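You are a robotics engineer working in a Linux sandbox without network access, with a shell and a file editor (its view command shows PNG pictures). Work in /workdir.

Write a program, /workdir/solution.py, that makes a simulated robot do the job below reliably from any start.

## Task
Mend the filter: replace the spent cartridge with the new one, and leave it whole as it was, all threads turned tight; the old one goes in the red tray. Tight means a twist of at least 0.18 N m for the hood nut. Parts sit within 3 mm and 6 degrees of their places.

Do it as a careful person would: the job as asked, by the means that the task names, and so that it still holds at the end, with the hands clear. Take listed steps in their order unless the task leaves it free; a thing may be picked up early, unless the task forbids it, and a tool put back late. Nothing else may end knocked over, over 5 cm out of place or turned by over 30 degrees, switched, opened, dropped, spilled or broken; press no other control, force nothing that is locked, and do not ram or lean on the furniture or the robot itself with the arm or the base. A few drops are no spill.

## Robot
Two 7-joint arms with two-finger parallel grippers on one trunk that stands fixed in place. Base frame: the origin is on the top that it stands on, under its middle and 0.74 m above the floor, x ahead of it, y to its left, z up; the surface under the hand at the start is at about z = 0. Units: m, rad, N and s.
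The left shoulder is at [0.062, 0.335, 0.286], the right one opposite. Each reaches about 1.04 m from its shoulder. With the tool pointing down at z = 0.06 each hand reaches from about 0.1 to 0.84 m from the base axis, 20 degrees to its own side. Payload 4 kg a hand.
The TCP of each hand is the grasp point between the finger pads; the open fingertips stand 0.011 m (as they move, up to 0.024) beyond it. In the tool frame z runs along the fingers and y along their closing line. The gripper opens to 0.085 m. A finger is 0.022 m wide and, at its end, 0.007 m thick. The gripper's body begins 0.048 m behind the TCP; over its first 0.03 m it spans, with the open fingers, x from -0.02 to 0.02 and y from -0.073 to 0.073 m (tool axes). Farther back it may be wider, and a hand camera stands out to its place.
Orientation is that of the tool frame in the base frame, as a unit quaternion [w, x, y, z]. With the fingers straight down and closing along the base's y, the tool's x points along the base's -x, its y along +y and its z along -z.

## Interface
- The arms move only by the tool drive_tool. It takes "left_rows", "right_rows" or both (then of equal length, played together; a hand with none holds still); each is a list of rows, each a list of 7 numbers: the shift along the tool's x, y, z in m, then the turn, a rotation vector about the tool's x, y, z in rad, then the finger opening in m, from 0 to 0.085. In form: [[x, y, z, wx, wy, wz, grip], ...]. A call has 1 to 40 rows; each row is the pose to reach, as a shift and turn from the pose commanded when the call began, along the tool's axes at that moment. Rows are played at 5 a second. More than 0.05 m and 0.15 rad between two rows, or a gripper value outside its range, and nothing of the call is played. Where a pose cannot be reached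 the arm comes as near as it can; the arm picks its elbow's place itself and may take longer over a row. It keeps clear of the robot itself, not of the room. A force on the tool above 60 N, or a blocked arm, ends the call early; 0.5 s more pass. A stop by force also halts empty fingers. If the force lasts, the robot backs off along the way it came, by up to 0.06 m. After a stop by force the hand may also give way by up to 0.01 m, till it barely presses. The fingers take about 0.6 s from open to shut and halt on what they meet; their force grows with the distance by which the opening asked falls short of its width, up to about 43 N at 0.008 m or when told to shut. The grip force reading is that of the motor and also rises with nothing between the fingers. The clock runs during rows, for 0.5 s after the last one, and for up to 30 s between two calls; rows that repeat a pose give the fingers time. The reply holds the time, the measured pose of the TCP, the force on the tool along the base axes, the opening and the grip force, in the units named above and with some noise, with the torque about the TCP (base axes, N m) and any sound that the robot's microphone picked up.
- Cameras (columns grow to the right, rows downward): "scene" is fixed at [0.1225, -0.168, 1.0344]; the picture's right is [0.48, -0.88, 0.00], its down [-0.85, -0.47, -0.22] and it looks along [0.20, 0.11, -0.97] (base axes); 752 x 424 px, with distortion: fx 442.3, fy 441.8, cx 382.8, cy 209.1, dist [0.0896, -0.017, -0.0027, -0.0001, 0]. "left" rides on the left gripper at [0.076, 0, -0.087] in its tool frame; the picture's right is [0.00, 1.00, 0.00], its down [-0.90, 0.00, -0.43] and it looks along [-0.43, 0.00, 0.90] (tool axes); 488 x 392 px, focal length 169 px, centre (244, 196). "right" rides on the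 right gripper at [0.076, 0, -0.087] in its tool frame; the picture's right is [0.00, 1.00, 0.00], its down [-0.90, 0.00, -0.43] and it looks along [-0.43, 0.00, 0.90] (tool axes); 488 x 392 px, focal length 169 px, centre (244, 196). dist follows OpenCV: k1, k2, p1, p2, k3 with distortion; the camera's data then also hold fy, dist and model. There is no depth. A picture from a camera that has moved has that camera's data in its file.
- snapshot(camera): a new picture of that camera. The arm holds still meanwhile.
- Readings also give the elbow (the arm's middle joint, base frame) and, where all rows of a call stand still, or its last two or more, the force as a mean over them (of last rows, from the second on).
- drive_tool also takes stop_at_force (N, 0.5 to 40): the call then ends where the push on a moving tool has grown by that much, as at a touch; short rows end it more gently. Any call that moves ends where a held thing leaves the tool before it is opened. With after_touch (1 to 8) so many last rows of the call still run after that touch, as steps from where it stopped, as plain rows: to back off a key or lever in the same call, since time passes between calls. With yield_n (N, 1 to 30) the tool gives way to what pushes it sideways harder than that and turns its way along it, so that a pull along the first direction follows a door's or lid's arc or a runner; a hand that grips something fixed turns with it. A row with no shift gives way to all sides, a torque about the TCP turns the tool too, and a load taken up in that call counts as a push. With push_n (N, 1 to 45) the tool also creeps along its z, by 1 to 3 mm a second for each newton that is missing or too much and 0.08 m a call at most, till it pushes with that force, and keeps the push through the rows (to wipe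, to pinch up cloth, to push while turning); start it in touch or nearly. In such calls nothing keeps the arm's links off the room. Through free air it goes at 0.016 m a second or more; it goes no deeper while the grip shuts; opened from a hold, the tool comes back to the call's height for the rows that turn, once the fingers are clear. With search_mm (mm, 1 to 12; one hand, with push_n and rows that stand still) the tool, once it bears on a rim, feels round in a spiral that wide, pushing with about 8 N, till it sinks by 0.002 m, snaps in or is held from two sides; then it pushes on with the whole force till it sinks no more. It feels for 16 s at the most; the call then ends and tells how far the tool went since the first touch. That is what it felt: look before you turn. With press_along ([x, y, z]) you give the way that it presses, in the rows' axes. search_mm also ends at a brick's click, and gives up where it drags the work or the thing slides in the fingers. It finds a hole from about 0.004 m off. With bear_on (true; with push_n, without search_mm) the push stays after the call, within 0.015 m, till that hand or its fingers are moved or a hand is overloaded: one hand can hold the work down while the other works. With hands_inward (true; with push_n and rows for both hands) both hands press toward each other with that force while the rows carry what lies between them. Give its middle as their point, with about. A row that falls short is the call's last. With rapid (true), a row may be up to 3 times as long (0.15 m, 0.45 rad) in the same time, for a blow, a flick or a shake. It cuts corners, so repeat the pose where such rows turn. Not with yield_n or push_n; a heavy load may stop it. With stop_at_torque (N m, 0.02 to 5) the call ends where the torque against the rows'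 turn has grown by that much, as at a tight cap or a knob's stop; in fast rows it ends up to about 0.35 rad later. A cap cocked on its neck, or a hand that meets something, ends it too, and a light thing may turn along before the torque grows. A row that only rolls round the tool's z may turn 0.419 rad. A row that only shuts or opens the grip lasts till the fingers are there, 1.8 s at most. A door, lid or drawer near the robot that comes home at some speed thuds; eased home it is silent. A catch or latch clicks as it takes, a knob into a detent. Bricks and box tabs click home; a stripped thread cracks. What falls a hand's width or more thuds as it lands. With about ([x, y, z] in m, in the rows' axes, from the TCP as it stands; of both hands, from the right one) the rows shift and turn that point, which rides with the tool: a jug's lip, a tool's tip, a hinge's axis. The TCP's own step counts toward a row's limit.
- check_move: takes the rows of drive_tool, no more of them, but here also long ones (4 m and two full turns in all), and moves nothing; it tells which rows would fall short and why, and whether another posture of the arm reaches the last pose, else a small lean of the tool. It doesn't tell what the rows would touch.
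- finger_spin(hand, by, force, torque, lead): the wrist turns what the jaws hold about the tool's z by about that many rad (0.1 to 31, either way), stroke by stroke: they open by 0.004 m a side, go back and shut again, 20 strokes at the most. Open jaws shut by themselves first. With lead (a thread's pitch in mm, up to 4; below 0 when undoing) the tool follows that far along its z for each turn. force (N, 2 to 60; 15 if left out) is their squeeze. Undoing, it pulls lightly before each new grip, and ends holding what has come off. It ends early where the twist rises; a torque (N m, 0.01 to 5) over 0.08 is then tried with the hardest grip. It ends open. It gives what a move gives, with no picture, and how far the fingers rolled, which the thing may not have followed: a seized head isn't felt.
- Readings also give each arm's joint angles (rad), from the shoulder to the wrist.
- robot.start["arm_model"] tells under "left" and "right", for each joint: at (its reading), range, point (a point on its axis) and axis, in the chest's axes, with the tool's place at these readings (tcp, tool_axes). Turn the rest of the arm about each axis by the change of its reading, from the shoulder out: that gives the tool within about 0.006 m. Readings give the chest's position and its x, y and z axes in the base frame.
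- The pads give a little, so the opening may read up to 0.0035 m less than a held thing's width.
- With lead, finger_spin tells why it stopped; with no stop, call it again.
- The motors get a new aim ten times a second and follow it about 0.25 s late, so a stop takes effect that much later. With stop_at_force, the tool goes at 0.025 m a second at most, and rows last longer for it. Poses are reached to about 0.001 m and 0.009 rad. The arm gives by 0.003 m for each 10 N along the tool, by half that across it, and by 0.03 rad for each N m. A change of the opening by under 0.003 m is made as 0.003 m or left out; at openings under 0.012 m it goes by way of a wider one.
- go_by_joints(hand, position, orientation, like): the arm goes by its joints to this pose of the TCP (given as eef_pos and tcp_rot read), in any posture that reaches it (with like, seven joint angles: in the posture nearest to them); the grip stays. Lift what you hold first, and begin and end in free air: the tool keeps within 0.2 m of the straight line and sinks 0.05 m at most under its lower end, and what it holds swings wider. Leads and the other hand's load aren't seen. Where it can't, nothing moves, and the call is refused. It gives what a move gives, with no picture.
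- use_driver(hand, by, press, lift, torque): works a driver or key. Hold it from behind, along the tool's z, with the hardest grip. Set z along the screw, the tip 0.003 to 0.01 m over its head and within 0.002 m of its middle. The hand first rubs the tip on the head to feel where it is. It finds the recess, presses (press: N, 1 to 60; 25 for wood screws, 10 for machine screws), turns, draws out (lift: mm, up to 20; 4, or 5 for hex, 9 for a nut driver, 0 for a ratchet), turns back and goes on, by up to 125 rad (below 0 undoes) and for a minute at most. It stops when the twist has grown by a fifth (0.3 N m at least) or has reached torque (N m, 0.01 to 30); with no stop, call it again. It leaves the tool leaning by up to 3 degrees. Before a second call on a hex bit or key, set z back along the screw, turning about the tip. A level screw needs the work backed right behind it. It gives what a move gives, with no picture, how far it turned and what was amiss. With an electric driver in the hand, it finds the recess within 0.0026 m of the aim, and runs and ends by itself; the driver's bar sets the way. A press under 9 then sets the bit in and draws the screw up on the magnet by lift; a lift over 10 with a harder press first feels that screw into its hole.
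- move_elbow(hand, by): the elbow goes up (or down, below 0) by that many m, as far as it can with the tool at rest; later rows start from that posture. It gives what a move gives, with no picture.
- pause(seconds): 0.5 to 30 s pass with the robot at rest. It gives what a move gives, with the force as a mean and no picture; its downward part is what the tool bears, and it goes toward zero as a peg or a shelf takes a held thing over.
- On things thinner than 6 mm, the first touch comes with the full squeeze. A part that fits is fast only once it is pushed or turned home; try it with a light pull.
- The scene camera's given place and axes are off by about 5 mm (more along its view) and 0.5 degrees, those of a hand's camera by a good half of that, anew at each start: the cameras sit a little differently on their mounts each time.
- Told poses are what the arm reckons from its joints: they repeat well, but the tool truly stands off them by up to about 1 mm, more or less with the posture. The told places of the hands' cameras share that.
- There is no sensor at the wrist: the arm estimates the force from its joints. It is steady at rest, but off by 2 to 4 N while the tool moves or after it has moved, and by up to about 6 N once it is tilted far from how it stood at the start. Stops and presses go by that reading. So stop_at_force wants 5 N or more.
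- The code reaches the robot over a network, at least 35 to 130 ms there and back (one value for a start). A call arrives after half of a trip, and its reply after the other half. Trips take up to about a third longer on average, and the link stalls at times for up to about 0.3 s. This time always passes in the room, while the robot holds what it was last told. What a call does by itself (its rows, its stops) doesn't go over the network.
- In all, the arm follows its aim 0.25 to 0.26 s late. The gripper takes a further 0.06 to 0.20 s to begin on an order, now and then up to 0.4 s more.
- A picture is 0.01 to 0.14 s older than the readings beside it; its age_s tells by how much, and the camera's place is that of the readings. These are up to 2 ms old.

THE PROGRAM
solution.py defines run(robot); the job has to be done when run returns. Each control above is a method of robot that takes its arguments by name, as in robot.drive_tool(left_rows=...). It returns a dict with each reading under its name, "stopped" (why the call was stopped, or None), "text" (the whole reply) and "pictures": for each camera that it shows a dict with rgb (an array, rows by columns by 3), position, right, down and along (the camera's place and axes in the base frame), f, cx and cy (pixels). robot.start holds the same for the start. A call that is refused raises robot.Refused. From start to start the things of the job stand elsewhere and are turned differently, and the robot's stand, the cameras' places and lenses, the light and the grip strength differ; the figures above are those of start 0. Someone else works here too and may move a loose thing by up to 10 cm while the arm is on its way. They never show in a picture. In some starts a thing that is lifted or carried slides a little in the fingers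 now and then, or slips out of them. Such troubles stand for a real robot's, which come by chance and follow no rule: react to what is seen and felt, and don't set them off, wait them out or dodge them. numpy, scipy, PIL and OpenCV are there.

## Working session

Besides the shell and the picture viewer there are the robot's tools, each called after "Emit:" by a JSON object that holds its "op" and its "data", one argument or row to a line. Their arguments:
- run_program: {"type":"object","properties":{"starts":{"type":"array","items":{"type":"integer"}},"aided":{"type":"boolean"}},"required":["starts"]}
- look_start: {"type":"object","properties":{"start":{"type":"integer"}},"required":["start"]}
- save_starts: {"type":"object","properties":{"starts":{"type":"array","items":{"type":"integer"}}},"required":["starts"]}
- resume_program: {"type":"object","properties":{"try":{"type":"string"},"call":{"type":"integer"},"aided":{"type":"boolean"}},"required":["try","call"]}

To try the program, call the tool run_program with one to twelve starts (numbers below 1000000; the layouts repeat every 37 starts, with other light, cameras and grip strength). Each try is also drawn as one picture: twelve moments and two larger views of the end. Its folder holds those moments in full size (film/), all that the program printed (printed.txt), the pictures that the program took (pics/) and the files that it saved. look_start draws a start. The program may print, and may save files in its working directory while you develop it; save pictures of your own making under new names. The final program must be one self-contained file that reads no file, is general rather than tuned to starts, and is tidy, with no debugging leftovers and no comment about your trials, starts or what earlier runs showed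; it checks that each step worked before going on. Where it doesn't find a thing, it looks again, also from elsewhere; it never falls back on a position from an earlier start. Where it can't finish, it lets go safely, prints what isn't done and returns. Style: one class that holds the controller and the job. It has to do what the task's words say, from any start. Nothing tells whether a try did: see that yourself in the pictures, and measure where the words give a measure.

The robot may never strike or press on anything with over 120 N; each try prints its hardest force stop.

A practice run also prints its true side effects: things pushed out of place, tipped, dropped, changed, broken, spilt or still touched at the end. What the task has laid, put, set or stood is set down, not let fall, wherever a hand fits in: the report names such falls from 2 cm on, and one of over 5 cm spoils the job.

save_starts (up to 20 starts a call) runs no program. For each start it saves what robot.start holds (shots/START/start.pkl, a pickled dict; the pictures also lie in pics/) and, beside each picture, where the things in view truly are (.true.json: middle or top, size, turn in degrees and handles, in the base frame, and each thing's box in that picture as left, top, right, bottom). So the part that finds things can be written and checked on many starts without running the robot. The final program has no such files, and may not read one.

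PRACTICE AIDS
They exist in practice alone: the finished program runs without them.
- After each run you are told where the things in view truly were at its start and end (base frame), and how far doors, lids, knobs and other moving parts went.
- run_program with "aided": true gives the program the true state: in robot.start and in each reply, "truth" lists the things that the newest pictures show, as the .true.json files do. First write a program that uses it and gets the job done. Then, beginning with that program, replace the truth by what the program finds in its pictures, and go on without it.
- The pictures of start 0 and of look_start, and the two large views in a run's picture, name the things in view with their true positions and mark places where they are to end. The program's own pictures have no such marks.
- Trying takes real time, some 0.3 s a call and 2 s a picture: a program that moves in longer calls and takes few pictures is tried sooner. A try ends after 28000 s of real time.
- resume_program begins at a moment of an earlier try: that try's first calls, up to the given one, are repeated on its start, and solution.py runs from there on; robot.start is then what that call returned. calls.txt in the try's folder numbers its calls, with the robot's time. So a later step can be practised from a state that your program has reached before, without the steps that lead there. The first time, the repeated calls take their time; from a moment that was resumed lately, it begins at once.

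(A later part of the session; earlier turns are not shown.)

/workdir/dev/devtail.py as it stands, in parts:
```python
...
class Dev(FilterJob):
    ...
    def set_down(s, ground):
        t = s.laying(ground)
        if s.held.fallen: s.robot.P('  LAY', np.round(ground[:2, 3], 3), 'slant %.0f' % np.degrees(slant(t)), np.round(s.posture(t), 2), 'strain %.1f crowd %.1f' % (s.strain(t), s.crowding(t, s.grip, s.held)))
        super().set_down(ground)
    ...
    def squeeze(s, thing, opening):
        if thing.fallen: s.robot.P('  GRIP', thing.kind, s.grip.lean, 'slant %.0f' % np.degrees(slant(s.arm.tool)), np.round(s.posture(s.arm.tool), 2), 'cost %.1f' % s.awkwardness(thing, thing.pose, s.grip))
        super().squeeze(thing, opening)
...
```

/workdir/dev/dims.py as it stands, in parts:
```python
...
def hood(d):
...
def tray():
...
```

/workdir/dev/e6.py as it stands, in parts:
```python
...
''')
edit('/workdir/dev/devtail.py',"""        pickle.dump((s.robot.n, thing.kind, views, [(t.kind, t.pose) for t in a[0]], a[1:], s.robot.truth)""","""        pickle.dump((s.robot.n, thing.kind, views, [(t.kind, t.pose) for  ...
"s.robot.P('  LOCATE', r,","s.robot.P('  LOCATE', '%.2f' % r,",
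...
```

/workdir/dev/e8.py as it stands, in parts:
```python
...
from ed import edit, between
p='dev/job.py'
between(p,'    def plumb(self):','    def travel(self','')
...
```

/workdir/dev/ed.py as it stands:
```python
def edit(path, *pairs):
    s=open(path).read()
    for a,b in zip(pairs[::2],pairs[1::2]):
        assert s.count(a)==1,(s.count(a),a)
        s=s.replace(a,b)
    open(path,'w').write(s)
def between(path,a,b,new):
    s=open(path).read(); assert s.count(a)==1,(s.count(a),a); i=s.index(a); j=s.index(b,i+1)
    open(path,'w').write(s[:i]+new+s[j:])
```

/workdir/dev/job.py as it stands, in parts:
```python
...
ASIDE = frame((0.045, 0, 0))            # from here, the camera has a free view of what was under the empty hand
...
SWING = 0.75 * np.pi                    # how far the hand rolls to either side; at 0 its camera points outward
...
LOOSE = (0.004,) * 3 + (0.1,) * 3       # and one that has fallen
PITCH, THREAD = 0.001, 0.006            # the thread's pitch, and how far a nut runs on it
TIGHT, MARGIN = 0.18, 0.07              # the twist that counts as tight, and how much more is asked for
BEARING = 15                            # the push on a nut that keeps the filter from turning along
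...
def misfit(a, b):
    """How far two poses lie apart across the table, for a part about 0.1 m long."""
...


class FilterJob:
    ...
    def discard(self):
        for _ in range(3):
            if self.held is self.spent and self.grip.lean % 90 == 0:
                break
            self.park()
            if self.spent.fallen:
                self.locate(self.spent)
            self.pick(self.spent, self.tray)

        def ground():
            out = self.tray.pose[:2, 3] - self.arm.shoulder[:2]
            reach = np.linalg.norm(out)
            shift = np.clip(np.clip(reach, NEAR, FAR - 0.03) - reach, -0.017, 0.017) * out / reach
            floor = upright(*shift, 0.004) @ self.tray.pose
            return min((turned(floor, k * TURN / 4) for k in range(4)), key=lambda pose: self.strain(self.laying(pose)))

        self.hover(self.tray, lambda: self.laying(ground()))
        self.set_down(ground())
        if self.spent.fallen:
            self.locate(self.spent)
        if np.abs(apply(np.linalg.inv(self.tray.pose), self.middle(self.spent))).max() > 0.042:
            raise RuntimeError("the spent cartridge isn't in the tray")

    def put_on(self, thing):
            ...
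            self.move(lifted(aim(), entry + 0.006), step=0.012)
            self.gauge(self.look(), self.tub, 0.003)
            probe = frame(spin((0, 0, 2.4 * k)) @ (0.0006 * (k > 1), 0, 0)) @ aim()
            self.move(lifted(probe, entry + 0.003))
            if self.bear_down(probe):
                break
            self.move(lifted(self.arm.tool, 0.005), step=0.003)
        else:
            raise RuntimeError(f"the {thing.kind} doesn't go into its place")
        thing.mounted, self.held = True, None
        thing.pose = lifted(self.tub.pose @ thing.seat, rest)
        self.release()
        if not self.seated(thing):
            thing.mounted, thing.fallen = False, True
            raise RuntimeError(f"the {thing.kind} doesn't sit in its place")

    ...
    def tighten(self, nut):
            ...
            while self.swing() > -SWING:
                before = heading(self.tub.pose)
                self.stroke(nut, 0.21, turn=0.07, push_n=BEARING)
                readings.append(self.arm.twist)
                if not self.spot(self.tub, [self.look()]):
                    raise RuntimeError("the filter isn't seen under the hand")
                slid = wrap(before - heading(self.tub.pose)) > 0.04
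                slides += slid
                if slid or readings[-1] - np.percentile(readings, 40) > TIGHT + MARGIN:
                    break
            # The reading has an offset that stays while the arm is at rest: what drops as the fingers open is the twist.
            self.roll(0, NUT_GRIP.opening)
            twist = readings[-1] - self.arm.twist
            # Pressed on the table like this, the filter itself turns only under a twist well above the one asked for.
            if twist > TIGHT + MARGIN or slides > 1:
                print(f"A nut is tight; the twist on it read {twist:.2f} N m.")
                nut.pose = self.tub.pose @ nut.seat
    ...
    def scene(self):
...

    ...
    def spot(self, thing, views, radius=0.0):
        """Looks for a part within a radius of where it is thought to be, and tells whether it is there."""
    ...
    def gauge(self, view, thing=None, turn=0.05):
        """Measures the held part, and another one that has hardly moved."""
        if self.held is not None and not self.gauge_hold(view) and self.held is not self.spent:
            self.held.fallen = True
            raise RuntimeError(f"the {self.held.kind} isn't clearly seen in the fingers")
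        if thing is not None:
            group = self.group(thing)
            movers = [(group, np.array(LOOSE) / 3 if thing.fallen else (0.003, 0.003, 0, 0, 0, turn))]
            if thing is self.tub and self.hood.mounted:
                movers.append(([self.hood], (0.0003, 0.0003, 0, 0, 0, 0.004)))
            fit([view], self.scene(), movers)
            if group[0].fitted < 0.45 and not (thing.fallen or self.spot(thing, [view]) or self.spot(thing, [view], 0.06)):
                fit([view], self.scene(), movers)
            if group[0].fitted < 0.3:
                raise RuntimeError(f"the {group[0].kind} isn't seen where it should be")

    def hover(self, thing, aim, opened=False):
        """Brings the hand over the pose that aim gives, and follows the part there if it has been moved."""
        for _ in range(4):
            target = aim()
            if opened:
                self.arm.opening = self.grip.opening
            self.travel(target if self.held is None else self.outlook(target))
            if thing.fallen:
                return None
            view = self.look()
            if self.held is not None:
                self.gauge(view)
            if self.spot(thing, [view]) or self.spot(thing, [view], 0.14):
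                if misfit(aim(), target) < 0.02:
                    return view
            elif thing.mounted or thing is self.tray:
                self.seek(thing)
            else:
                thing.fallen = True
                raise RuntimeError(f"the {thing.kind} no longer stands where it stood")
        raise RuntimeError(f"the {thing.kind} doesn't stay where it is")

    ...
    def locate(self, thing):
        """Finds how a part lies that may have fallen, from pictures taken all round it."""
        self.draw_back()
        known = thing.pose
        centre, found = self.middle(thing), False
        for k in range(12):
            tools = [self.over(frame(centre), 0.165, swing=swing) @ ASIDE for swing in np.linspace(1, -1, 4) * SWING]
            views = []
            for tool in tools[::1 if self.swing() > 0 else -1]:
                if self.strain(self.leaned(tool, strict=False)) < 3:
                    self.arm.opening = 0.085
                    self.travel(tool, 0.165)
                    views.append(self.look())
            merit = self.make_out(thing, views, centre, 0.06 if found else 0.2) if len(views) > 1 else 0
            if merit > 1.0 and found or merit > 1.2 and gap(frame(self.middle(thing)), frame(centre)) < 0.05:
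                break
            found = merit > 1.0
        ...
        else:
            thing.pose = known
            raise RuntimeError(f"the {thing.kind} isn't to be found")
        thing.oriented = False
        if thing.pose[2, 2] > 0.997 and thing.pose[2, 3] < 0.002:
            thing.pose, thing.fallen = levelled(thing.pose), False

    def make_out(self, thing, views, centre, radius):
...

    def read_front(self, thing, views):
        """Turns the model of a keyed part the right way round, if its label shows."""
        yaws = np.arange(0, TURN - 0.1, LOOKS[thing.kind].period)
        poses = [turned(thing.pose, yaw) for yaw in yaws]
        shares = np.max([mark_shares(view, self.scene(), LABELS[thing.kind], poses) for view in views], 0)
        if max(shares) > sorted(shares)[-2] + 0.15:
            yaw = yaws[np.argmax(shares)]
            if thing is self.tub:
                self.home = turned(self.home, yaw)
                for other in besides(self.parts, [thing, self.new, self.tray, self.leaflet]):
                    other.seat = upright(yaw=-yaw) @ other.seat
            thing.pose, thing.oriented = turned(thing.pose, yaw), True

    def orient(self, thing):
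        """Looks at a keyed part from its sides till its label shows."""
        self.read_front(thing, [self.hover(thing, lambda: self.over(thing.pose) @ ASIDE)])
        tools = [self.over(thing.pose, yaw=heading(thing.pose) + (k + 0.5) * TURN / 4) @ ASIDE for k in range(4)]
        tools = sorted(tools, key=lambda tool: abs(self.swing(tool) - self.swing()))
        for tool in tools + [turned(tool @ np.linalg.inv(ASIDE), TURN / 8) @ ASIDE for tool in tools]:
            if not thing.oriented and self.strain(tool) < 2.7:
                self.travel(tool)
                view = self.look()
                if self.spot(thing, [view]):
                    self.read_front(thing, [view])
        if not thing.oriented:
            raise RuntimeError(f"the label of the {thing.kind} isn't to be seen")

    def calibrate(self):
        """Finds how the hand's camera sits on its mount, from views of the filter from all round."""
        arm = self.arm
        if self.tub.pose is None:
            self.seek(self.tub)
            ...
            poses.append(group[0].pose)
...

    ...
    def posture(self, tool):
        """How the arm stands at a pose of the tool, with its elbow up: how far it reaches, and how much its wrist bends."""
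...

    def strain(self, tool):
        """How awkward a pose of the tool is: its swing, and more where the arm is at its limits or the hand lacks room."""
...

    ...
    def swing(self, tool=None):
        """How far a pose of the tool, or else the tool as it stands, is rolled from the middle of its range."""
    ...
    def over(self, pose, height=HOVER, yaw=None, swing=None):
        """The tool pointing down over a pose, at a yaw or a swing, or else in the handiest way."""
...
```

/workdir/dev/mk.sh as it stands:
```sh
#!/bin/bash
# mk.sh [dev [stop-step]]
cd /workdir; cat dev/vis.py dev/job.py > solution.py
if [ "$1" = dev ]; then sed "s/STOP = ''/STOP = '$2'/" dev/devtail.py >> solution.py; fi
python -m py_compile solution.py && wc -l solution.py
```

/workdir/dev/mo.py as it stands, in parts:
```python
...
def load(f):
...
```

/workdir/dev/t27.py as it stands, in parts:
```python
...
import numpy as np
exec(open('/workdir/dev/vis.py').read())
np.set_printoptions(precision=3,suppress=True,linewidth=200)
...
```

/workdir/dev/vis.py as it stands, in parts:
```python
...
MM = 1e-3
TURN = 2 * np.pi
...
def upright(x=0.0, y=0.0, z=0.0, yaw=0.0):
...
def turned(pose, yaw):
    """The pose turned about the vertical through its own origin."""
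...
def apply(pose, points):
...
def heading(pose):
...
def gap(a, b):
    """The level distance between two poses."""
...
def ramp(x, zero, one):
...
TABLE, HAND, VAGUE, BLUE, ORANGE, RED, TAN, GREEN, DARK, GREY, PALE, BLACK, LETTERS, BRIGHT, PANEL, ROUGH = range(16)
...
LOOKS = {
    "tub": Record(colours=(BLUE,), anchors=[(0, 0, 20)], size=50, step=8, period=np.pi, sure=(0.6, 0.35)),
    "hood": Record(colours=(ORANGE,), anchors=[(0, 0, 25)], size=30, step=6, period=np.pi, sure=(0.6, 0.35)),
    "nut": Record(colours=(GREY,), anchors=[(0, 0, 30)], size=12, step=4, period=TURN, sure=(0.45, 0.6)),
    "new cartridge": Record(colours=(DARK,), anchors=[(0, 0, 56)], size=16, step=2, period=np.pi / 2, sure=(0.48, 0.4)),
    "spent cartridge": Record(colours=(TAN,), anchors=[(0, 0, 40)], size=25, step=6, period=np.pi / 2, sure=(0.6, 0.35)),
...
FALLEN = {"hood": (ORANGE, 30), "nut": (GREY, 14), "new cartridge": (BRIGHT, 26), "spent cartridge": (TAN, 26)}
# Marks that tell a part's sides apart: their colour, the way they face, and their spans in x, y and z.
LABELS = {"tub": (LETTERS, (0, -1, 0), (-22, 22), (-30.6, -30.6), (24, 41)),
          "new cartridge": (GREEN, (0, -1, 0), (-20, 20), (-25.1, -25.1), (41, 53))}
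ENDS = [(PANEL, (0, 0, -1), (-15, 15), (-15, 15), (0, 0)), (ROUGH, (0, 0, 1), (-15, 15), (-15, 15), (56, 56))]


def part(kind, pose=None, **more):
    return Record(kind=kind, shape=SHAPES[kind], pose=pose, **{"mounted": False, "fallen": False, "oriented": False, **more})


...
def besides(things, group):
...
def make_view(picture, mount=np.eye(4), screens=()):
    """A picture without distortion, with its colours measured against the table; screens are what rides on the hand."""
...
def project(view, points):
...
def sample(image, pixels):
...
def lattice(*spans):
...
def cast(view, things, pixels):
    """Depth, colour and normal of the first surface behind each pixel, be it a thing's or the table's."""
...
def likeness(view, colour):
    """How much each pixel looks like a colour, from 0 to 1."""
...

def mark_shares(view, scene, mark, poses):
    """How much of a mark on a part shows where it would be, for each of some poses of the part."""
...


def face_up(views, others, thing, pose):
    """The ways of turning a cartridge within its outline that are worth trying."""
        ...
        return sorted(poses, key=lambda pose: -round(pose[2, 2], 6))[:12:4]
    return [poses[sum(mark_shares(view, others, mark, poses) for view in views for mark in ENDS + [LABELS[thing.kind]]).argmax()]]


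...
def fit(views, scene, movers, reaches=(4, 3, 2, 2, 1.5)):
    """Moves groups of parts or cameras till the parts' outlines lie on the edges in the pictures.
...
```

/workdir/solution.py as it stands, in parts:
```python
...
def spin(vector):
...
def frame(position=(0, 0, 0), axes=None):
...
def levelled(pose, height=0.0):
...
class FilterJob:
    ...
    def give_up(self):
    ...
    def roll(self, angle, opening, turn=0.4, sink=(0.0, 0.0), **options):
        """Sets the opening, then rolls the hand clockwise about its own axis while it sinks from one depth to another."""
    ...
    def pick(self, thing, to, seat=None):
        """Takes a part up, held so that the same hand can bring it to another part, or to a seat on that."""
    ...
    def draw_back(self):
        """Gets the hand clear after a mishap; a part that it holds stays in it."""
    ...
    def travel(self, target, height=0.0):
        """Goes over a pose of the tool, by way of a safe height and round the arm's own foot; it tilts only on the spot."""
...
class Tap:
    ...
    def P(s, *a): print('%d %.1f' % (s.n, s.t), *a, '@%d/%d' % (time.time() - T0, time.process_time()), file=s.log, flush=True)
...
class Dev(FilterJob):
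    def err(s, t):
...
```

```bash
cd /workdir && cat > dev/e9.py <<'E'
import sys; sys.path.insert(0,'dev')
from ed import edit, between
v='dev/vis.py'; p='dev/job.py'
between(v,"# Marks that tell a part's sides apart","\n\ndef part(",'''# Marks that tell a part's sides apart: their colour, the way they face, and their spans in x, y and z.
TUB_LABEL = (LETTERS, (0, -1, 0), (-22, 22), (-30.6, -30.6), (24, 41))
ENDS = [(PANEL, (0, 0, -1), (-15, 15), (-15, 15), (0, 0)), (ROUGH, (0, 0, 1), (-15, 15), (-15, 15), (56, 56))]
''')
between(v,'def mark_shares(','def face_up(','''def patch(view, scene, pose, facing, *spans):
    """The pixels of a grid on a part's face, and whether each of them shows."""
    points = apply(pose, lattice(*[np.arange(low, high + 1, 2.5) for low, high in spans]).reshape(-1, 3) * MM)
    pixels, way = project(view, points), view.pose[:3, 3] - points.mean(0)
    if way @ pose[:3, :3] @ facing < 0.15 * np.linalg.norm(way):
        return pixels, np.zeros(len(pixels), bool)
    return pixels, cast(view, scene + view.screens, pixels).depth > (points - view.pose[:3, 3]) @ view.pose[:3, 2] - 0.02


def mark_shares(view, scene, mark, poses):
    """How much of a mark on a part shows where it would be, for each of some poses of the part."""
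    image, patches = likeness(view, mark[0]).astype(np.float32), [patch(view, scene, pose, *mark[1:]) for pose in poses]
    return np.array([(sample(image, pixels).ravel() * shows).mean() for pixels, shows in patches])


def front_signs(view, scene, pose):
    """How clearly the new cartridge shows its green label and, opposite it, its key where a pose has them."""
    signs = 0.0
    for side in (0, 1):
        pixels, shows = patch(view, scene, pose @ upright(yaw=side * np.pi), (0, -1, 0), (-20, 20), (-25.1, -25.1), (5, 50))
        if shows.mean() > 0.97:
            red, blue, light = sample(view.tint, pixels).reshape(17, -1, 3).T
            band = (red + blue)[:8].mean() - (red + blue)[-4:].mean()
            relief = light[:13] - np.median(light[:13], 1)[:, None]
            relief -= np.linspace(-1, 1, 17) * (relief[:, -3:].mean() - relief[:, :3].mean()) / 1.75
            rib = np.sqrt((relief[:, 5:12] ** 2).mean()) - np.sqrt((relief[:, [0, 1, 2, -3, -2, -1]] ** 2).mean())
            signs += 0.25 * ramp(rib, 0.015, 0.05) if side else 0.5 * ramp(band, 0.04, 0.16)
    return signs


''')
edit(v,'''    return [poses[sum(mark_shares(view, others, mark, poses) for view in views for mark in ENDS + [LABELS[thing.kind]]).argmax()]]
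''','''    ends = sum(mark_shares(view, others, mark, poses) for view in views for mark in ENDS)
    return [poses[np.argmax(ends + [sum(front_signs(view, others, pose) for view in views) for pose in poses])]]
''')
between(p,'    def read_front(','    def calibrate(','''    def read_front(self, thing, views):
        """Turns the model of a keyed part the right way round, if its marks show."""
        yaws = np.arange(0, TURN - 0.1, LOOKS[thing.kind].period)
        poses = [turned(thing.pose, yaw) for yaw in yaws]
        signs = np.max([mark_shares(view, self.scene(), TUB_LABEL, poses) if thing is self.tub
                        else [front_signs(view, self.scene(), pose) for pose in poses] for view in views], 0)
        if max(signs) > sorted(signs)[-2] + 0.15:
            yaw = yaws[np.argmax(signs)]
            if thing is self.tub:
                self.home = turned(self.home, yaw)
                for other in besides(self.parts, [thing, self.new, self.tray, self.leaflet]):
                    other.seat = upright(yaw=-yaw) @ other.seat
            thing.pose, thing.oriented = turned(thing.pose, yaw), True

    def orient(self, thing):
        """Looks at a keyed part from one side after another, till it shows which way it faces."""
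        tried = []

        def aim():
            tools = [self.over(thing.pose, yaw=heading(thing.pose) + k * TURN / 8) @ ASIDE for k in range(8)]
            costs = [self.strain(tool) + 4 * sum(misfit(tool, old) < 0.02 for old in tried) for tool in tools]
            return tools[np.argmin(costs + np.tile([2, 0], 4))]

        for _ in range(7):
            self.read_front(thing, [self.hover(thing, aim)])
            if thing.oriented:
                return
            tried.append(self.arm.tool)
        raise RuntimeError(f"it isn't to be seen which way the {thing.kind} faces")

''')
between(p,'''        if thing is not None:
            group = self.group(thing)
            movers''','    def hover(','''        if thing is not None:
            group, before = self.group(thing), thing.pose
            movers = [(group, np.array(LOOSE) / 3 if thing.fallen else (0.003, 0.003, 0, 0, 0, turn))]
            if thing is self.tub and self.hood.mounted:
                movers.append(([self.hood], (0.0003, 0.0003, 0, 0, 0, 0.004)))
            fit([view], self.scene(), movers)
            share = group[0].fitted
            found = share > 0.45 or not thing.fallen and (self.spot(thing, [view]) or self.spot(thing, [view], 0.06))
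            if not found and share < 0.3:
                raise RuntimeError(f"the {group[0].kind} isn't seen where it should be")
            if gap(thing.pose, before) > 0.009:
                raise RuntimeError(f"the {thing.kind} has been moved")

''')
edit(p,'''        thing.oriented = False
        if thing.pose[2, 2] > 0.997''','''        thing.oriented = False
        if thing is self.hood and thing.pose[:3, 0] @ known[:3, 0] < 0:
            thing.pose = thing.pose @ upright(yaw=np.pi)
        if thing.pose[2, 2] > 0.997''',
'''TIGHT, MARGIN = 0.18, 0.07  ''','''TIGHT, MARGIN = 0.18, 0.11  ''',
'''np.percentile(readings, 40) > TIGHT + MARGIN:''','''np.percentile(readings, 40) > TIGHT + MARGIN / 2:''',
'''            self.locate(self.spent)
        if np.abs(apply(''','''            self.locate(self.spent)
        self.hover(self.tray, lambda: self.over(self.tray.pose, swing=np.clip(self.swing(), -SWING, SWING)))
        if np.abs(apply(''')
E
python dev/e9.py && python dev/undef.py && cat > dev/t28.py <<'E'
import sys,pickle; sys.path.insert(0,'/workdir/dev')
import numpy as np
exec(open('/workdir/dev/vis.py').read())
D=pickle.load(open('/workdir/dev/nc2.pkl','rb')); from collections import Counter; C=Counter()
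for run,i,p,pose in D:
    v=make_view(p); th=part('new cartridge',pose)
    s=np.array([front_signs(v,[th],turned(pose,k*np.pi/2)) for k in range(4)])
    way=apply(np.linalg.inv(pose),v.pose[:3,3]); side='diag' if min(abs(way[0]),abs(way[1]))>.07 else 'y' if abs(way[1])>.07 else 'x'
    r='none' if max(s)<=sorted(s)[-2]+.15 else 'ok' if s.argmax()==0 else 'WRONG'
    C[side,r]+=1
    if r=='WRONG' or s[1:].max()>.02: print(run,i,r,s.round(2))
print(sorted(C.items()))
E
python dev/t28.py; cat dev/t24.py
```

```text
undefined set()
undefined attr set()
unused {'run'} {'__init__', '__getattr__'}
long [356, 1063]
019_start29 176 ok [0.5  0.   0.   0.04]
020_start1 132 none [0.13 0.   0.22 0.  ]
021_start24 90 none [0.   0.   0.   0.06]
023_start1 133 none [0.16 0.   0.25 0.  ]
[(('diag', 'none'), 11), (('diag', 'ok'), 69), (('x', 'none'), 40), (('x', 'ok'), 3), (('y', 'none'), 4), (('y', 'ok'), 32)]
import sys; sys.path.insert(0,'/workdir/dev')
from mo import *
np.set_printoptions(precision=2)
out=pickle.load(open('/workdir/dev/sf.pkl','rb'))
for f in out:
    if 'start30' in f and not f.endswith(('203.pkl','218.pkl','242.pkl','278.pkl')): continue
    j,th,V,others,centre,radius,t=load(f); row=[]
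    for s,p in out[f]:
        th.pose=face_up(V,others,th,p)[0]; m=[sum(mark_shares(v,others,mk,[th.pose])[0] for v in V) for mk in ENDS+[LABELS[th.kind]]]
        fit(V,j.scene(),[([th],LOOSE)]); row.append((s+th.fitted,s,th.fitted,th.pose,m))
    _,s,ft,p,m=max(row,key=lambda r:r[0])
    print(f[18:-4],len(V),'s%.2f f%.2f'%(s,ft),np.array(m),((apply(p,(0,.002,.028))-t['centre'])*1e3).round(0),'%.0f/%s %.0f/%.0f'%(np.degrees(np.arccos(p[2,2])),t['tilt'],np.degrees(heading(p)),t['yaw']),'agree',sum(r[3][:3,2]@p[:3,2]>.9 for r in row),flush=True)
```

```bash
cd /workdir && python - <<'E'
import sys; sys.path.insert(0,'dev')
from ed import edit, between
v='dev/vis.py'; p='dev/job.py'
edit(v,'''            rib = np.sqrt((relief[:, 5:12] ** 2).mean()) - np.sqrt((relief[:, [0, 1, 2, -3, -2, -1]] ** 2).mean())
            signs += 0.25 * ramp(rib, 0.015, 0.05) if side else 0.5 * ramp(band, 0.04, 0.16)
''','''            rib, flanks = (np.sqrt((relief[:, columns] ** 2).mean()) for columns in (range(5, 12), range(-3, 3)))
            signs += 0.25 * ramp(rib - flanks, 0.015, 0.05) * (flanks < 0.1) if side else 0.5 * ramp(band, 0.04, 0.16)
''')
edit(p,'''        else:
            raise RuntimeError(f"the {thing.kind} doesn't go into its place")''','''        else:
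            thing.fallen, thing.oriented, self.tub.oriented = True, False, False
            raise RuntimeError(f"the {thing.kind} doesn't go into its place")''')
edit('dev/t24.py',"for mk in ENDS+[LABELS[th.kind]]]","for mk in ENDS]+[sum(front_signs(v,others,th.pose) for v in V)]")
edit('dev/devtail.py',"np.round(s.posture(t), 2), 'strain","np.round([*s.posture(t), s.swing(t)], 2), 'strain","np.round(s.posture(s.arm.tool), 2)","np.round([*s.posture(s.arm.tool), s.swing()], 2)")
E
python dev/t28.py; python dev/t24.py
```

```text
019_start29 176 ok [0.5  0.   0.   0.04]
021_start24 90 none [0.   0.   0.   0.06]
[(('diag', 'none'), 12), (('diag', 'ok'), 68), (('x', 'none'), 40), (('x', 'ok'), 3), (('y', 'none'), 3), (('y', 'ok'), 33)]
start30/mo203 4 s0.91 f0.85 [0.  1.9 0. ] [-2.  2.  0.] 0/0 -19/-109 agree 3
start30/mo218 4 s0.95 f0.85 [0.   1.84 1.  ] [-0. -0.  0.] 0/0 -109/-109 agree 3
start30/mo242 4 s0.73 f0.88 [0.  1.4 0.5] [-1. -0.  0.] 0/0 -109/-109 agree 3
start30/mo278 3 s0.86 f0.88 [0.   1.23 0.  ] [-3. -3.  1.] 0/0 161/-109 agree 3
start14/mo270 3 s0.93 f0.87 [0.   0.95 0.  ] [1. 0. 0.] 0/0 -111/-111 agree 3
start20/mo440 3 s0.92 f0.92 [0.   1.47 0.53] [-1.  0.  0.] 0/0 44/43 agree 3
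start24/mo117 4 s0.94 f0.76 [0.41 0.04 0.88] [ 3. -1.  1.] 87/90 90/90 agree 2
start24/mo141 4 s0.93 f0.56 [0.44 0.81 0.75] [ 2. -1.  0.] 87/90 90/90 agree 3
start24/mo149 4 s0.93 f0.62 [0.68 0.3  0.7 ] [ 2. -1.  1.] 87/90 90/90 agree 3
start24/mo175 4 s0.96 f0.54 [0.12 0.82 0.57] [ 1. -2.  0.] 92/90 -150/30 agree 3
start24/mo30 3 s0.81 f0.78 [0.   0.73 0.  ] [ 2. -1.  2.] 98/82 -162/18 agree 1
start24/mo383 4 s0.71 f0.77 [0.   1.49 0.  ] [ 5. -1.  2.] 0/0 -60/30 agree 1
start24/mo399 4 s0.68 f0.78 [0.   1.48 0.15] [2. 0. 1.] 1/0 30/30 agree 3
start24/mo407 4 s0.71 f0.83 [0.   1.45 0.86] [ 2. -0.  1.] 0/0 30/30 agree 3
start24/mo421 4 s0.72 f0.85 [0.   1.47 0.49] [ 2. -0.  1.] 0/0 30/30 agree 3
start24/mo56 4 s0.96 f0.51 [0.27 0.37 0.74] [ 2. -1.  0.] 87/90 123/135 agree 3
start24/mo96 4 s0.50 f0.56 [0.   1.88 0.37] [-11.  -8.   2.] 5/0 28/28 agree 2
start35/mo437 3 s0.93 f0.79 [0.87 0.43 1.5 ] [-0. -1.  1.] 90/90 -114/-113 agree 3
start4/mo106 4 s0.67 f0.94 [3.39 0.   0.  ] [-1.  1. -1.] 170/171 137/137 agree 3
start4/mo135 3 s0.63 f0.97 [2.41 0.   1.  ] [ 0. -1. -0.] 172/172 138/138 agree 3
start4/mo147 3 s0.64 f0.96 [2.44 0.   0.8 ] [ 0. -1. -0.] 172/172 138/138 agree 3
start4/mo185 2 s0.83 f0.94 [1.23 0.   0.38] [ 0.  0. -0.] 179/180 30/30 agree 3
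start4/mo303 4 s0.98 f0.71 [0.41 0.96 0.  ] [1. 0. 3.] 89/90 153/-128 agree 3
start4/mo313 4 s0.97 f0.80 [0.65 0.5  0.5 ] [-0.  1.  1.] 89/90 56/-128 agree 3
start4/mo328 4 s0.97 f0.66 [0.  1.  0.5] [-2.  0.  2.] 91/90 -143/-128 agree 3
start4/mo33 4 s0.85 f0.79 [1.14 0.   0.75] [-1.  1.  1.] 89/90 -163/-163 agree 3
start4/mo338 4 s0.97 f0.78 [0.62 0.5  0.5 ] [-0.  1.  1.] 89/90 57/-128 agree 3
start4/mo353 4 s0.97 f0.68 [0.  1.  0.5] [-1.  0.  2.] 91/90 -157/-128 agree 3
start4/mo363 4 s0.97 f0.77 [0.71 0.5  0.55] [-0.  1.  0.] 89/90 57/-128 agree 3
start4/mo41 4 s0.90 f0.80 [0.7  0.5  0.48] [-1.  1.  1.] 88/90 -163/-163 agree 3
start4/mo77 4 s0.95 f0.87 [0.   1.94 1.5 ] [-0.  1.  0.] 0/0 -148/-148 agree 3
start4/mo98 3 s0.46 f0.40 [1.71 0.   0.13] [-10.  -5.  13.] 141/171 -145/137 agree 3
```

```bash
cd /workdir && cat > dev/exp_drop.py <<'E'
class Exp(Dev):
    scramble = False
    def awkwardness(s, thing, pose, grip):
        return super().awkwardness(thing, pose, grip) - (1.5 * grip.detour if s.scramble and grip.lean == 45 else 0)
    def toss(s, thing):
        if s.held is not thing:
            if thing.fallen: s.locate(thing)
            if not thing.mounted: thing.fallen = True; s.scramble = True
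            try: s.pick(thing, thing)
            finally: s.scramble = False
        r = s.rng
        while True:
            spot = s.tub.pose @ upright(*r.uniform(-.13, .13, 2))
            tools = [s.over(spot, swing=r.uniform(-2.2, 2.2)) @ frame(axes=spin((r.normal(0, .15), k * .8, 0))) for k in (-1, 1) for w in range(4)]
            tools = [t for t in tools if s.strain(t) < 2.6]
            if tools: break
        s.travel(min(tools, key=lambda t: (t @ s.hold)[2, 2] * 3))
        s.held = None; s.roll(0, .085); s.robot.P('TOSSED', thing.kind)
        thing.pose, thing.fallen = levelled(thing.pose), True
    def run(s):
        seed = int(abs(s.robot.start['left_eef_pos'][0]) * 1e4 + s.robot.start['pictures']['scene']['f'] * 10); s.rng = np.random.default_rng(seed + SEED)
        s.insist('survey', s.survey)
        for thing, n in PLAN(s, seed + SEED):
            if n == 0: s.insist('aside', s.put_aside, thing); continue
            if n < 0: s.insist('toss', s.toss, thing); s.insist('discard', s.discard); s.robot.P('RESULT', s.err(thing)); continue
            for _ in range(n): s.insist('toss ' + thing.kind, s.toss, thing)
            s.insist('stand ' + thing.kind, s.stand_up, thing); s.robot.P('RESULT', s.err(thing))
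            if s.robot.t > 900: break
    def insist(s, name, step, *things):
        s.robot.P('STEP', name)
        for attempt in range(4):
            try:
                if attempt: s.draw_back()
                step(*things); return True
            except (RuntimeError, s.robot.Refused) as e: s.robot.P('TROUBLE', e, [f.name for f in traceback.extract_tb(e.__traceback__)][1:]); print(name, e)
        s.give_up(); print('FAILED'); raise SystemExit
def run(robot):
    try: Exp(Tap(robot)).run()
    except SystemExit: pass
SEED = 0
def PLAN(s, seed):
    if seed % 2: return [(s.new, 1), (s.new, 2), (s.nuts[0], 1), (s.nuts[0], 2), (s.new, 1), (s.nuts[0], 1)]
    return [(s.nuts[0], 1), (s.nuts[1], 0), (s.hood, 1), (s.hood, 2), (s.spent, -1), (s.hood, 1), (s.new, 1)]
E
dev/mk.sh dev && cat dev/exp_drop.py >> solution.py
```

```text
1543 solution.py
```

Emit:
{"op": "run_program", "data": {
  "starts": [0,4,6,14,20,24,29,35,5,27],
  "aided": true
}}

```text
start 0: the program ran to its end; ended at 683 s after 270 calls; force stops 0; side effects: none; picture: runs/024_start0/film.png
truly, at the start (base frame, m): filter tub middle [0.236, -0.107, 0.033], turned -54.0 degrees; new cartridge middle [0.376, -0.126, 0.028], turned 65.0 degrees; fan hood middle [0.236, -0.107, 0.066], turned -54.0 degrees; hood nut middle [0.202, -0.06, 0.072], turned -54.0 degrees; hood nut middle [0.27, -0.154, 0.072], turned -54.0 degrees; red tray top [0.31, 0.127, 0.004], turned -102.0 degrees; fume filter leaflet middle [0.619, -0.176, 0.133], turned -91.0 degrees; extruder cover middle [0.39, -0.495, 0.007], turned -84.0 degrees; extruder body middle [0.38, -0.595, 0.011], turned -98.0 degrees; tension lever middle [0.27, -0.529, 0.007], turned -80.0 degrees; scrap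 tray middle [0.31, 0.127, 0.013], turned -102.0 degrees; extruder leaflet middle [0.609, -0.73, 0.133], turned -90.0 degrees; pivot bush middle [0.28, -0.62, 0.008], turned -90.0 degrees
truly, at the end (base frame, m): filter tub middle [0.235, -0.111, 0.033], turned -54.0 degrees; new cartridge middle [0.376, -0.126, 0.028], turned 65.0 degrees; fan hood middle [0.235, -0.111, 0.066], turned -54.0 degrees; hood nut middle [0.2, -0.064, 0.072], turned -54.0 degrees; hood nut middle [0.188, -0.086, 0.029], turned 20.0 degrees; red tray top [0.31, 0.127, 0.004], turned -102.0 degrees; scrap tray middle [0.31, 0.127, 0.013], turned -102.0 degrees; extruder cover middle [0.39, -0.495, 0.007], turned -84.0 degrees; extruder body middle [0.38, -0.595, 0.011], turned -98.0 degrees; tension lever middle [0.27, -0.529, 0.007], turned -80.0 degrees; fume filter leaflet middle [0.619, -0.176, 0.133], turned -91.0 degrees; extruder leaflet middle [0.609, -0.73, 0.133], turned -90.0 degrees; pivot bush middle [0.28, -0.62, 0.008], turned -90.0 degrees
stand nut the nut isn't to be found
stand nut the nut isn't to be found
stand nut the nut isn't to be found
stand nut the nut isn't to be found
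FAILED

start 4: the program ran to its end; ended at 907 s after 422 calls; force stops 0; side effects: none; picture: runs/024_start4/film.png
truly, at the start (base frame, m): filter tub middle [0.405, -0.064, 0.033], turned -70.0 degrees; new cartridge middle [0.275, -0.05, 0.028], turned 80.0 degrees; fan hood middle [0.405, -0.064, 0.066], turned -70.0 degrees; hood nut middle [0.385, -0.009, 0.072], turned -70.0 degrees; hood nut middle [0.425, -0.118, 0.072], turned -70.0 degrees; red tray top [0.199, 0.108, 0.004], turned 55.0 degrees; fume filter leaflet middle [0.611, -0.088, 0.133], turned -92.0 degrees; extruder cover middle [0.39, -0.395, 0.007], turned -84.0 degrees; extruder body middle [0.38, -0.495, 0.011], turned -98.0 degrees; tension lever middle [0.27, -0.429, 0.007], turned -80.0 degrees; scrap tray middle [0.199, 0.108, 0.013], turned 55.0 degrees; pivot bush middle [0.28, -0.52, 0.008], turned -90.0 degrees; extruder leaflet middle [0.609, -0.63, 0.133], turned -90.0 degrees
truly, at the end (base frame, m): filter tub middle [0.392, -0.074, 0.033], turned -49.0 degrees; new cartridge middle [0.277, -0.166, 0.028], turned -179.0 degrees; fan hood middle [0.392, -0.074, 0.066], turned -49.0 degrees; hood nut middle [0.354, -0.031, 0.072], turned -49.0 degrees; hood nut middle [0.398, 0.098, 0.021], turned -145.0 degrees; red tray top [0.199, 0.108, 0.004], turned 55.0 degrees; fume filter leaflet middle [0.611, -0.088, 0.133], turned -92.0 degrees; scrap tray middle [0.199, 0.108, 0.013], turned 55.0 degrees; tension lever middle [0.27, -0.429, 0.007], turned -80.0 degrees; extruder body middle [0.38, -0.495, 0.011], turned -98.0 degrees; pivot bush middle [0.28, -0.52, 0.008], turned -90.0 degrees; extruder cover middle [0.39, -0.395, 0.007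], turned -84.0 degrees; extruder leaflet middle [0.609, -0.63, 0.133], turned -90.0 degrees
stand nut the fingers met something on their way to the nut
stand nut the fingers met something on their way to the nut

start 6: the program ran to its end; ended at 931 s after 449 calls; force stops 0; side effects: none; picture: runs/024_start6/film.png
truly, at the start (base frame, m): filter tub middle [0.232, -0.045, 0.033], turned -124.0 degrees; new cartridge middle [0.4, -0.032, 0.028], turned 6.0 degrees; fan hood middle [0.232, -0.045, 0.066], turned -124.0 degrees; hood nut middle [0.264, 0.004, 0.072], turned -124.0 degrees; hood nut middle [0.2, -0.093, 0.072], turned -124.0 degrees; red tray top [0.367, 0.153, 0.004], turned -58.0 degrees; fume filter leaflet middle [0.586, 0.058, 0.133], turned -85.0 degrees; scrap tray middle [0.367, 0.153, 0.013], turned -58.0 degrees; extruder cover middle [0.39, -0.395, 0.007], turned -84.0 degrees; extruder body middle [0.38, -0.495, 0.011], turned -98.0 degrees; tension lever middle [0.27, -0.429, 0.007], turned -80.0 degrees
truly, at the end (base frame, m): filter tub middle [0.231, -0.044, 0.033], turned -116.0 degrees; new cartridge middle [0.4, -0.032, 0.028], turned 6.0 degrees; fan hood middle [0.115, 0.156, 0.02], turned 0.0 degrees; hood nut middle [0.323, -0.083, 0.011], turned -32.0 degrees; hood nut middle [0.16, 0.056, 0.021], turned 75.0 degrees; spent cartridge middle [0.233, -0.045, 0.036], turned -116.0 degrees; red tray top [0.367, 0.153, 0.004], turned -58.0 degrees; scrap tray middle [0.367, 0.153, 0.013], turned -58.0 degrees
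stand hood the hood isn't seen where it should be

start 14: the program ran to its end; ended at 907 s after 441 calls; force stops 0; side effects: none; picture: runs/024_start14/film.png
truly, at the start (base frame, m): filter tub middle [0.611, 0.336, 0.033], turned -122.0 degrees; new cartridge middle [0.376, 0.321, 0.028], turned -111.0 degrees; fan hood middle [0.61, 0.336, 0.066], turned -122.0 degrees; hood nut middle [0.641, 0.385, 0.072], turned -122.0 degrees; hood nut middle [0.58, 0.287, 0.072], turned -122.0 degrees; red tray top [0.736, 0.481, 0.004], turned -117.0 degrees; extruder leaflet middle [0.374, -0.204, 0.133], turned -135.0 degrees; extruder body middle [0.308, 0.053, 0.011], turned -143.0 degrees; extruder cover middle [0.385, 0.117, 0.007], turned -129.0 degrees; pivot bush middle [0.219, 0.106, 0.008], turned -135.0 degrees; tension lever middle [0.277, 0.178, 0.007], turned -125.0 degrees; feed knob middle [0.124, -0.095, 0.007], turned 45.0 degrees
truly, at the end (base frame, m): filter tub middle [0.601, 0.345, 0.033], turned -116.0 degrees; new cartridge middle [0.364, 0.324, 0.028], turned -101.0 degrees; fan hood middle [0.589, 0.583, 0.02], turned 61.0 degrees; hood nut middle [0.495, 0.403, 0.021], turned -172.0 degrees; hood nut middle [0.552, 0.452, 0.021], turned 75.0 degrees; spent cartridge middle [0.603, 0.346, 0.036], turned -116.0 degrees; red tray top [0.738, 0.487, 0.004], turned -115.0 degrees; scrap tray middle [0.738, 0.487, 0.013], turned -115.0 degrees; extruder leaflet middle [0.374, -0.204, 0.133], turned -135.0 degrees; extruder body middle [0.308, 0.053, 0.011], turned -143.0 degrees; fume filter leaflet middle [0.83, 0.271, 0.133], turned -135.0 degrees; extruder cover middle [0.385, 0.117, 0.007], turned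 -129.0 degrees; pivot bush middle [0.219, 0.106, 0.008], turned -135.0 degrees; tension lever middle [0.277, 0.178, 0.007], turned -125.0 degrees; feed knob middle [0.124, -0.095, 0.007], turned 45.0 degrees

start 20: the program ran to its end; ended at 1147 s after 564 calls; force stops 0; side effects: none; picture: runs/024_start20/film.png
truly, at the start (base frame, m): filter tub middle [0.387, 0.072, 0.033], turned -126.0 degrees; new cartridge middle [0.255, -0.128, 0.028], turned 43.0 degrees; fan hood middle [0.387, 0.072, 0.066], turned -126.0 degrees; hood nut middle [0.421, 0.119, 0.072], turned -126.0 degrees; hood nut middle [0.353, 0.025, 0.072], turned -126.0 degrees; red tray top [0.168, 0.039, 0.004], turned -73.0 degrees; fume filter leaflet middle [0.614, 0.092, 0.133], turned -94.0 degrees; extruder cover middle [0.39, -0.295, 0.007], turned -84.0 degrees; tension lever middle [0.27, -0.329, 0.007], turned -80.0 degrees; extruder body middle [0.38, -0.395, 0.011], turned -98.0 degrees; pivot bush middle [0.28, -0.42, 0.008], turned -90.0 degrees
truly, at the end (base frame, m): filter tub middle [0.376, 0.064, 0.033], turned -120.0 degrees; new cartridge middle [0.255, -0.128, 0.028], turned 43.0 degrees; fan hood middle [0.383, 0.278, 0.02], turned 59.0 degrees; hood nut middle [0.394, -0.103, 0.021], turned 7.0 degrees; hood nut middle [0.282, 0.162, 0.011], turned 84.0 degrees; spent cartridge middle [0.167, 0.039, 0.031], turned -72.0 degrees; red tray top [0.166, 0.039, 0.004], turned -72.0 degrees; fume filter leaflet middle [0.616, 0.091, 0.133], turned -94.0 degrees; pivot bush middle [0.28, -0.42, 0.008], turned -90.0 degrees; scrap tray middle [0.166, 0.039, 0.013], turned -72.0 degrees; extruder body middle [0.38, -0.395, 0.011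], turned -98.0 degrees; tension lever middle [0.27, -0.329, 0.007], turned -80.0 degrees; feed knob middle [0.355, -0.63, 0.007], turned 90.0 degrees; idler bearing middle [0.28, -0.64, 0.004], turned -90.0 degrees; extruder leaflet middle [0.609, -0.53, 0.133], turned -90.0 degrees; hex screwdriver middle [0.393, -0.781, 0.076], turned -90.0 degrees

start 24: the program ran to its end; ended at 881 s after 418 calls; force stops 0; side effects: none; picture: runs/024_start24/film.png
truly, at the start (base frame, m): filter tub middle [0.403, 0.01, 0.033], turned -72.0 degrees; new cartridge middle [0.39, -0.125, 0.028], turned -51.0 degrees; fan hood middle [0.403, 0.01, 0.066], turned -72.0 degrees; hood nut middle [0.385, 0.065, 0.072], turned -72.0 degrees; hood nut middle [0.421, -0.045, 0.072], turned -72.0 degrees; red tray top [0.213, -0.096, 0.004], turned -22.0 degrees; fume filter leaflet middle [0.605, 0.009, 0.133], turned -93.0 degrees; scrap tray middle [0.213, -0.096, 0.013], turned -22.0 degrees; extruder cover middle [0.39, -0.395, 0.007], turned -84.0 degrees; tension lever middle [0.27, -0.429, 0.007], turned -80.0 degrees
truly, at the end (base frame, m): filter tub middle [0.396, 0.0, 0.033], turned -59.0 degrees; new cartridge middle [0.349, 0.151, 0.028], turned -30.0 degrees; fan hood middle [0.396, 0.0, 0.066], turned -59.0 degrees; hood nut middle [0.366, 0.049, 0.072], turned -59.0 degrees; hood nut middle [0.432, -0.079, 0.011], turned 142.0 degrees; red tray top [0.212, -0.097, 0.004], turned -22.0 degrees; fume filter leaflet middle [0.615, 0.009, 0.133], turned -91.0 degrees; scrap tray middle [0.212, -0.097, 0.013], turned -22.0 degrees; pivot bush middle [0.28, -0.52, 0.008], turned -90.0 degrees; extruder cover middle [0.39, -0.395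, 0.007], turned -84.0 degrees; tension lever middle [0.27, -0.429, 0.007], turned -80.0 degrees; extruder body middle [0.38, -0.495, 0.011], turned -98.0 degrees; idler bearing middle [0.28, -0.74, 0.004], turned -90.0 degrees; feed knob middle [0.355, -0.73, 0.007], turned 90.0 degrees; drive gear middle [0.28, -0.8, 0.007], turned 90.0 degrees; cap screw middle [0.395, -0.8, 0.022], turned 90.0 degrees
toss new cartridge the fingers met something on their way to the new cartridge
toss new cartridge the fingers met something on their way to the new cartridge
stand nut the arm doesn't get to where it should
stand nut the arm doesn't get to where it should
stand nut the arm doesn't get to where it should
stand nut the arm doesn't get to where it should
FAILED

start 29: the program ran to its end; ended at 1139 s after 540 calls; force stops 0; side effects: none; picture: runs/024_start29/film.png
truly, at the start (base frame, m): filter tub middle [0.545, 0.429, 0.033], turned -122.0 degrees; new cartridge middle [0.4, 0.363, 0.028], turned -82.0 degrees; fan hood middle [0.545, 0.429, 0.066], turned -122.0 degrees; hood nut middle [0.576, 0.478, 0.072], turned -122.0 degrees; hood nut middle [0.514, 0.38, 0.072], turned -122.0 degrees; red tray top [0.756, 0.563, 0.004], turned -131.0 degrees; extruder cover middle [0.35, 0.081, 0.007], turned -129.0 degrees; extruder body middle [0.272, 0.018, 0.011], turned -143.0 degrees; tension lever middle [0.241, 0.142, 0.007], turned -125.0 degrees; pivot bush middle [0.184, 0.071, 0.008], turned -135.0 degrees; extruder leaflet middle [0.338, -0.24, 0.133], turned -135.0 degrees; scrap tray middle [0.756, 0.563, 0.013], turned -131.0 degrees; fume filter leaflet middle [0.728, 0.187, 0.133], turned -126.0 degrees; feed knob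 middle [0.088, -0.131, 0.007], turned 45.0 degrees
truly, at the end (base frame, m): filter tub middle [0.543, 0.428, 0.033], turned -116.0 degrees; new cartridge middle [0.398, 0.362, 0.028], turned -82.0 degrees; fan hood middle [0.308, 0.556, 0.02], turned 120.0 degrees; hood nut middle [0.394, 0.548, 0.011], turned 169.0 degrees; hood nut middle [0.512, 0.495, 0.011], turned -1.0 degrees; spent cartridge middle [0.546, 0.427, 0.036], turned -116.0 degrees; red tray top [0.756, 0.563, 0.004], turned -131.0 degrees; extruder leaflet middle [0.338, -0.24, 0.133], turned -135.0 degrees; extruder body middle [0.272, 0.018, 0.011], turned -143.0 degrees; hex screwdriver middle [0.008, -0.265, 0.076], turned -135.0 degrees; feed knob middle [0.088, -0.131, 0.007], turned 45.0 degrees; cap screw middle [0.067, -0.209, 0.022], turned 45.0 degrees; pivot bush middle [0.184, 0.071, 0.008], turned -135.0 degrees; cap screw middle [0.043, -0.233, 0.022], turned 45.0 degrees; extruder cover middle [0.35, 0.081, 0.007], turned -129.0 degrees; idler bearing middle [0.028, -0.085, 0.004], turned -135.0 degrees
stand nut the fingers met something on their way to the nut
stand nut the fingers met something on their way to the nut
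stand nut the fingers met something on their way to the nut
stand hood the fingers met something on their way to the hood

start 35: the program ran to its end; ended at 1077 s after 535 calls; force stops 0; side effects: ff spent was dropped, not set down; picture: runs/024_start35/film.png
truly, at the start (base frame, m): filter tub middle [0.223, 0.033, 0.033], turned -113.0 degrees; new cartridge middle [0.369, -0.117, 0.028], turned 94.0 degrees; fan hood middle [0.223, 0.033, 0.066], turned -113.0 degrees; hood nut middle [0.246, 0.087, 0.072], turned -113.0 degrees; hood nut middle [0.2, -0.02, 0.072], turned -113.0 degrees; red tray top [0.387, 0.068, 0.004], turned -3.0 degrees; fume filter leaflet middle [0.623, -0.017, 0.133], turned -89.0 degrees; scrap tray middle [0.387, 0.068, 0.013], turned -3.0 degrees; extruder cover middle [0.39, -0.395, 0.007], turned -84.0 degrees; tension lever middle [0.27, -0.429, 0.007], turned -80.0 degrees
truly, at the end (base frame, m): filter tub middle [0.21, 0.026, 0.033], turned -115.0 degrees; new cartridge middle [0.369, -0.117, 0.028], turned 94.0 degrees; fan hood middle [0.253, 0.295, 0.02], turned 89.0 degrees; hood nut middle [0.334, 0.216, 0.021], turned 83.0 degrees; hood nut middle [0.29, -0.011, 0.011], turned 110.0 degrees; spent cartridge middle [0.06, 0.052, 0.027], turned -135.0 degrees; red tray top [0.394, 0.065, 0.004], turned 0.0 degrees; scrap tray middle [0.394, 0.065, 0.013], turned 0.0 degrees; tension lever middle [0.27, -0.429, 0.007], turned -80.0 degrees; extruder cover middle [0.39, -0.395, 0.007], turned -84.0 degrees
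stand nut the fingers met something on their way to the nut
stand nut the fingers met something on their way to the nut
stand hood the arm doesn't get to where it should
stand hood the arm doesn't get to where it should
stand hood the arm doesn't get to where it should
discard the arm doesn't get to where it should
discard the arm doesn't get to where it should
discard the arm doesn't get to where it should
discard the spent cartridge isn't to be found
FAILED

start 5: the program ran to its end; ended at 979 s after 453 calls; force stops 0; side effects: ff fresh was dropped, not set down; picture: runs/024_start5/film.png
truly, at the start (base frame, m): filter tub middle [0.344, -0.091, 0.033], turned -126.0 degrees; new cartridge middle [0.209, -0.19, 0.028], turned 64.0 degrees; fan hood middle [0.344, -0.091, 0.066], turned -126.0 degrees; hood nut middle [0.378, -0.044, 0.072], turned -126.0 degrees; hood nut middle [0.31, -0.138, 0.072], turned -126.0 degrees; red tray top [0.325, 0.133, 0.004], turned -67.0 degrees; fume filter leaflet middle [0.596, -0.101, 0.133], turned -98.0 degrees; scrap tray middle [0.325, 0.133, 0.013], turned -67.0 degrees; extruder cover middle [0.39, -0.495, 0.007], turned -84.0 degrees; tension lever middle [0.27, -0.529, 0.007], turned -80.0 degrees; extruder body middle [0.38, -0.595, 0.011], turned -98.0 degrees
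truly, at the end (base frame, m): filter tub middle [0.351, -0.092, 0.033], turned -113.0 degrees; new cartridge middle [0.14, -0.102, 0.028], turned 150.0 degrees; fan hood middle [0.351, -0.092, 0.066], turned -113.0 degrees; hood nut middle [0.224, -0.013, 0.021], turned 22.0 degrees; red tray top [0.325, 0.133, 0.004], turned -67.0 degrees; scrap tray middle [0.325, 0.133, 0.013], turned -67.0 degrees; tension lever middle [0.27, -0.529, 0.007], turned -80.0 degrees; pivot bush middle [0.28, -0.62, 0.008], turned -90.0 degrees; extruder body middle [0.38, -0.595, 0.011], turned -98.0 degrees; extruder cover middle [0.39, -0.495, 0.007], turned -84.0 degrees; fume filter leaflet middle [0.6, -0.103, 0.133], turned -98.0 degrees
toss new cartridge the fingers met something on their way to the new cartridge

start 27: the program ran to its end; ended at 918 s after 355 calls; force stops 0; side effects: none; picture: runs/024_start27/film.png
truly, at the start (base frame, m): filter tub middle [0.248, -0.102, 0.033], turned -89.0 degrees; new cartridge middle [0.348, -0.197, 0.028], turned 93.0 degrees; fan hood middle [0.248, -0.102, 0.066], turned -89.0 degrees; hood nut middle [0.247, -0.044, 0.072], turned -89.0 degrees; hood nut middle [0.249, -0.16, 0.072], turned -89.0 degrees; red tray top [0.349, 0.141, 0.004], turned -57.0 degrees; fume filter leaflet middle [0.61, -0.167, 0.133], turned -88.0 degrees; scrap tray middle [0.349, 0.141, 0.013], turned -57.0 degrees; extruder cover middle [0.39, -0.495, 0.007], turned -84.0 degrees; tension lever middle [0.27, -0.529, 0.007], turned -80.0 degrees; extruder body middle [0.38, -0.595, 0.011], turned -98.0 degrees
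truly, at the end (base frame, m): filter tub middle [0.248, -0.102, 0.033], turned -89.0 degrees; new cartridge middle [0.133, -0.267, 0.027], turned -142.0 degrees; fan hood middle [0.248, -0.102, 0.066], turned -89.0 degrees; hood nut middle [0.247, -0.044, 0.072], turned -89.0 degrees; hood nut middle [0.249, -0.16, 0.072], turned -89.0 degrees; tension lever middle [0.27, -0.529, 0.007], turned -80.0 degrees; pivot bush middle [0.28, -0.62, 0.008], turned -90.0 degrees; extruder body middle [0.38, -0.595, 0.011], turned -98.0 degrees; extruder cover middle [0.39, -0.495, 0.007], turned -84.0 degrees; scrap tray middle [0.349, 0.141, 0.013], turned -57.0 degrees
stand new cartridge the new cartridge isn't to be found
stand new cartridge the new cartridge isn't to be found
stand new cartridge the new cartridge isn't to be found
stand new cartridge the new cartridge isn't to be found
FAILED
```

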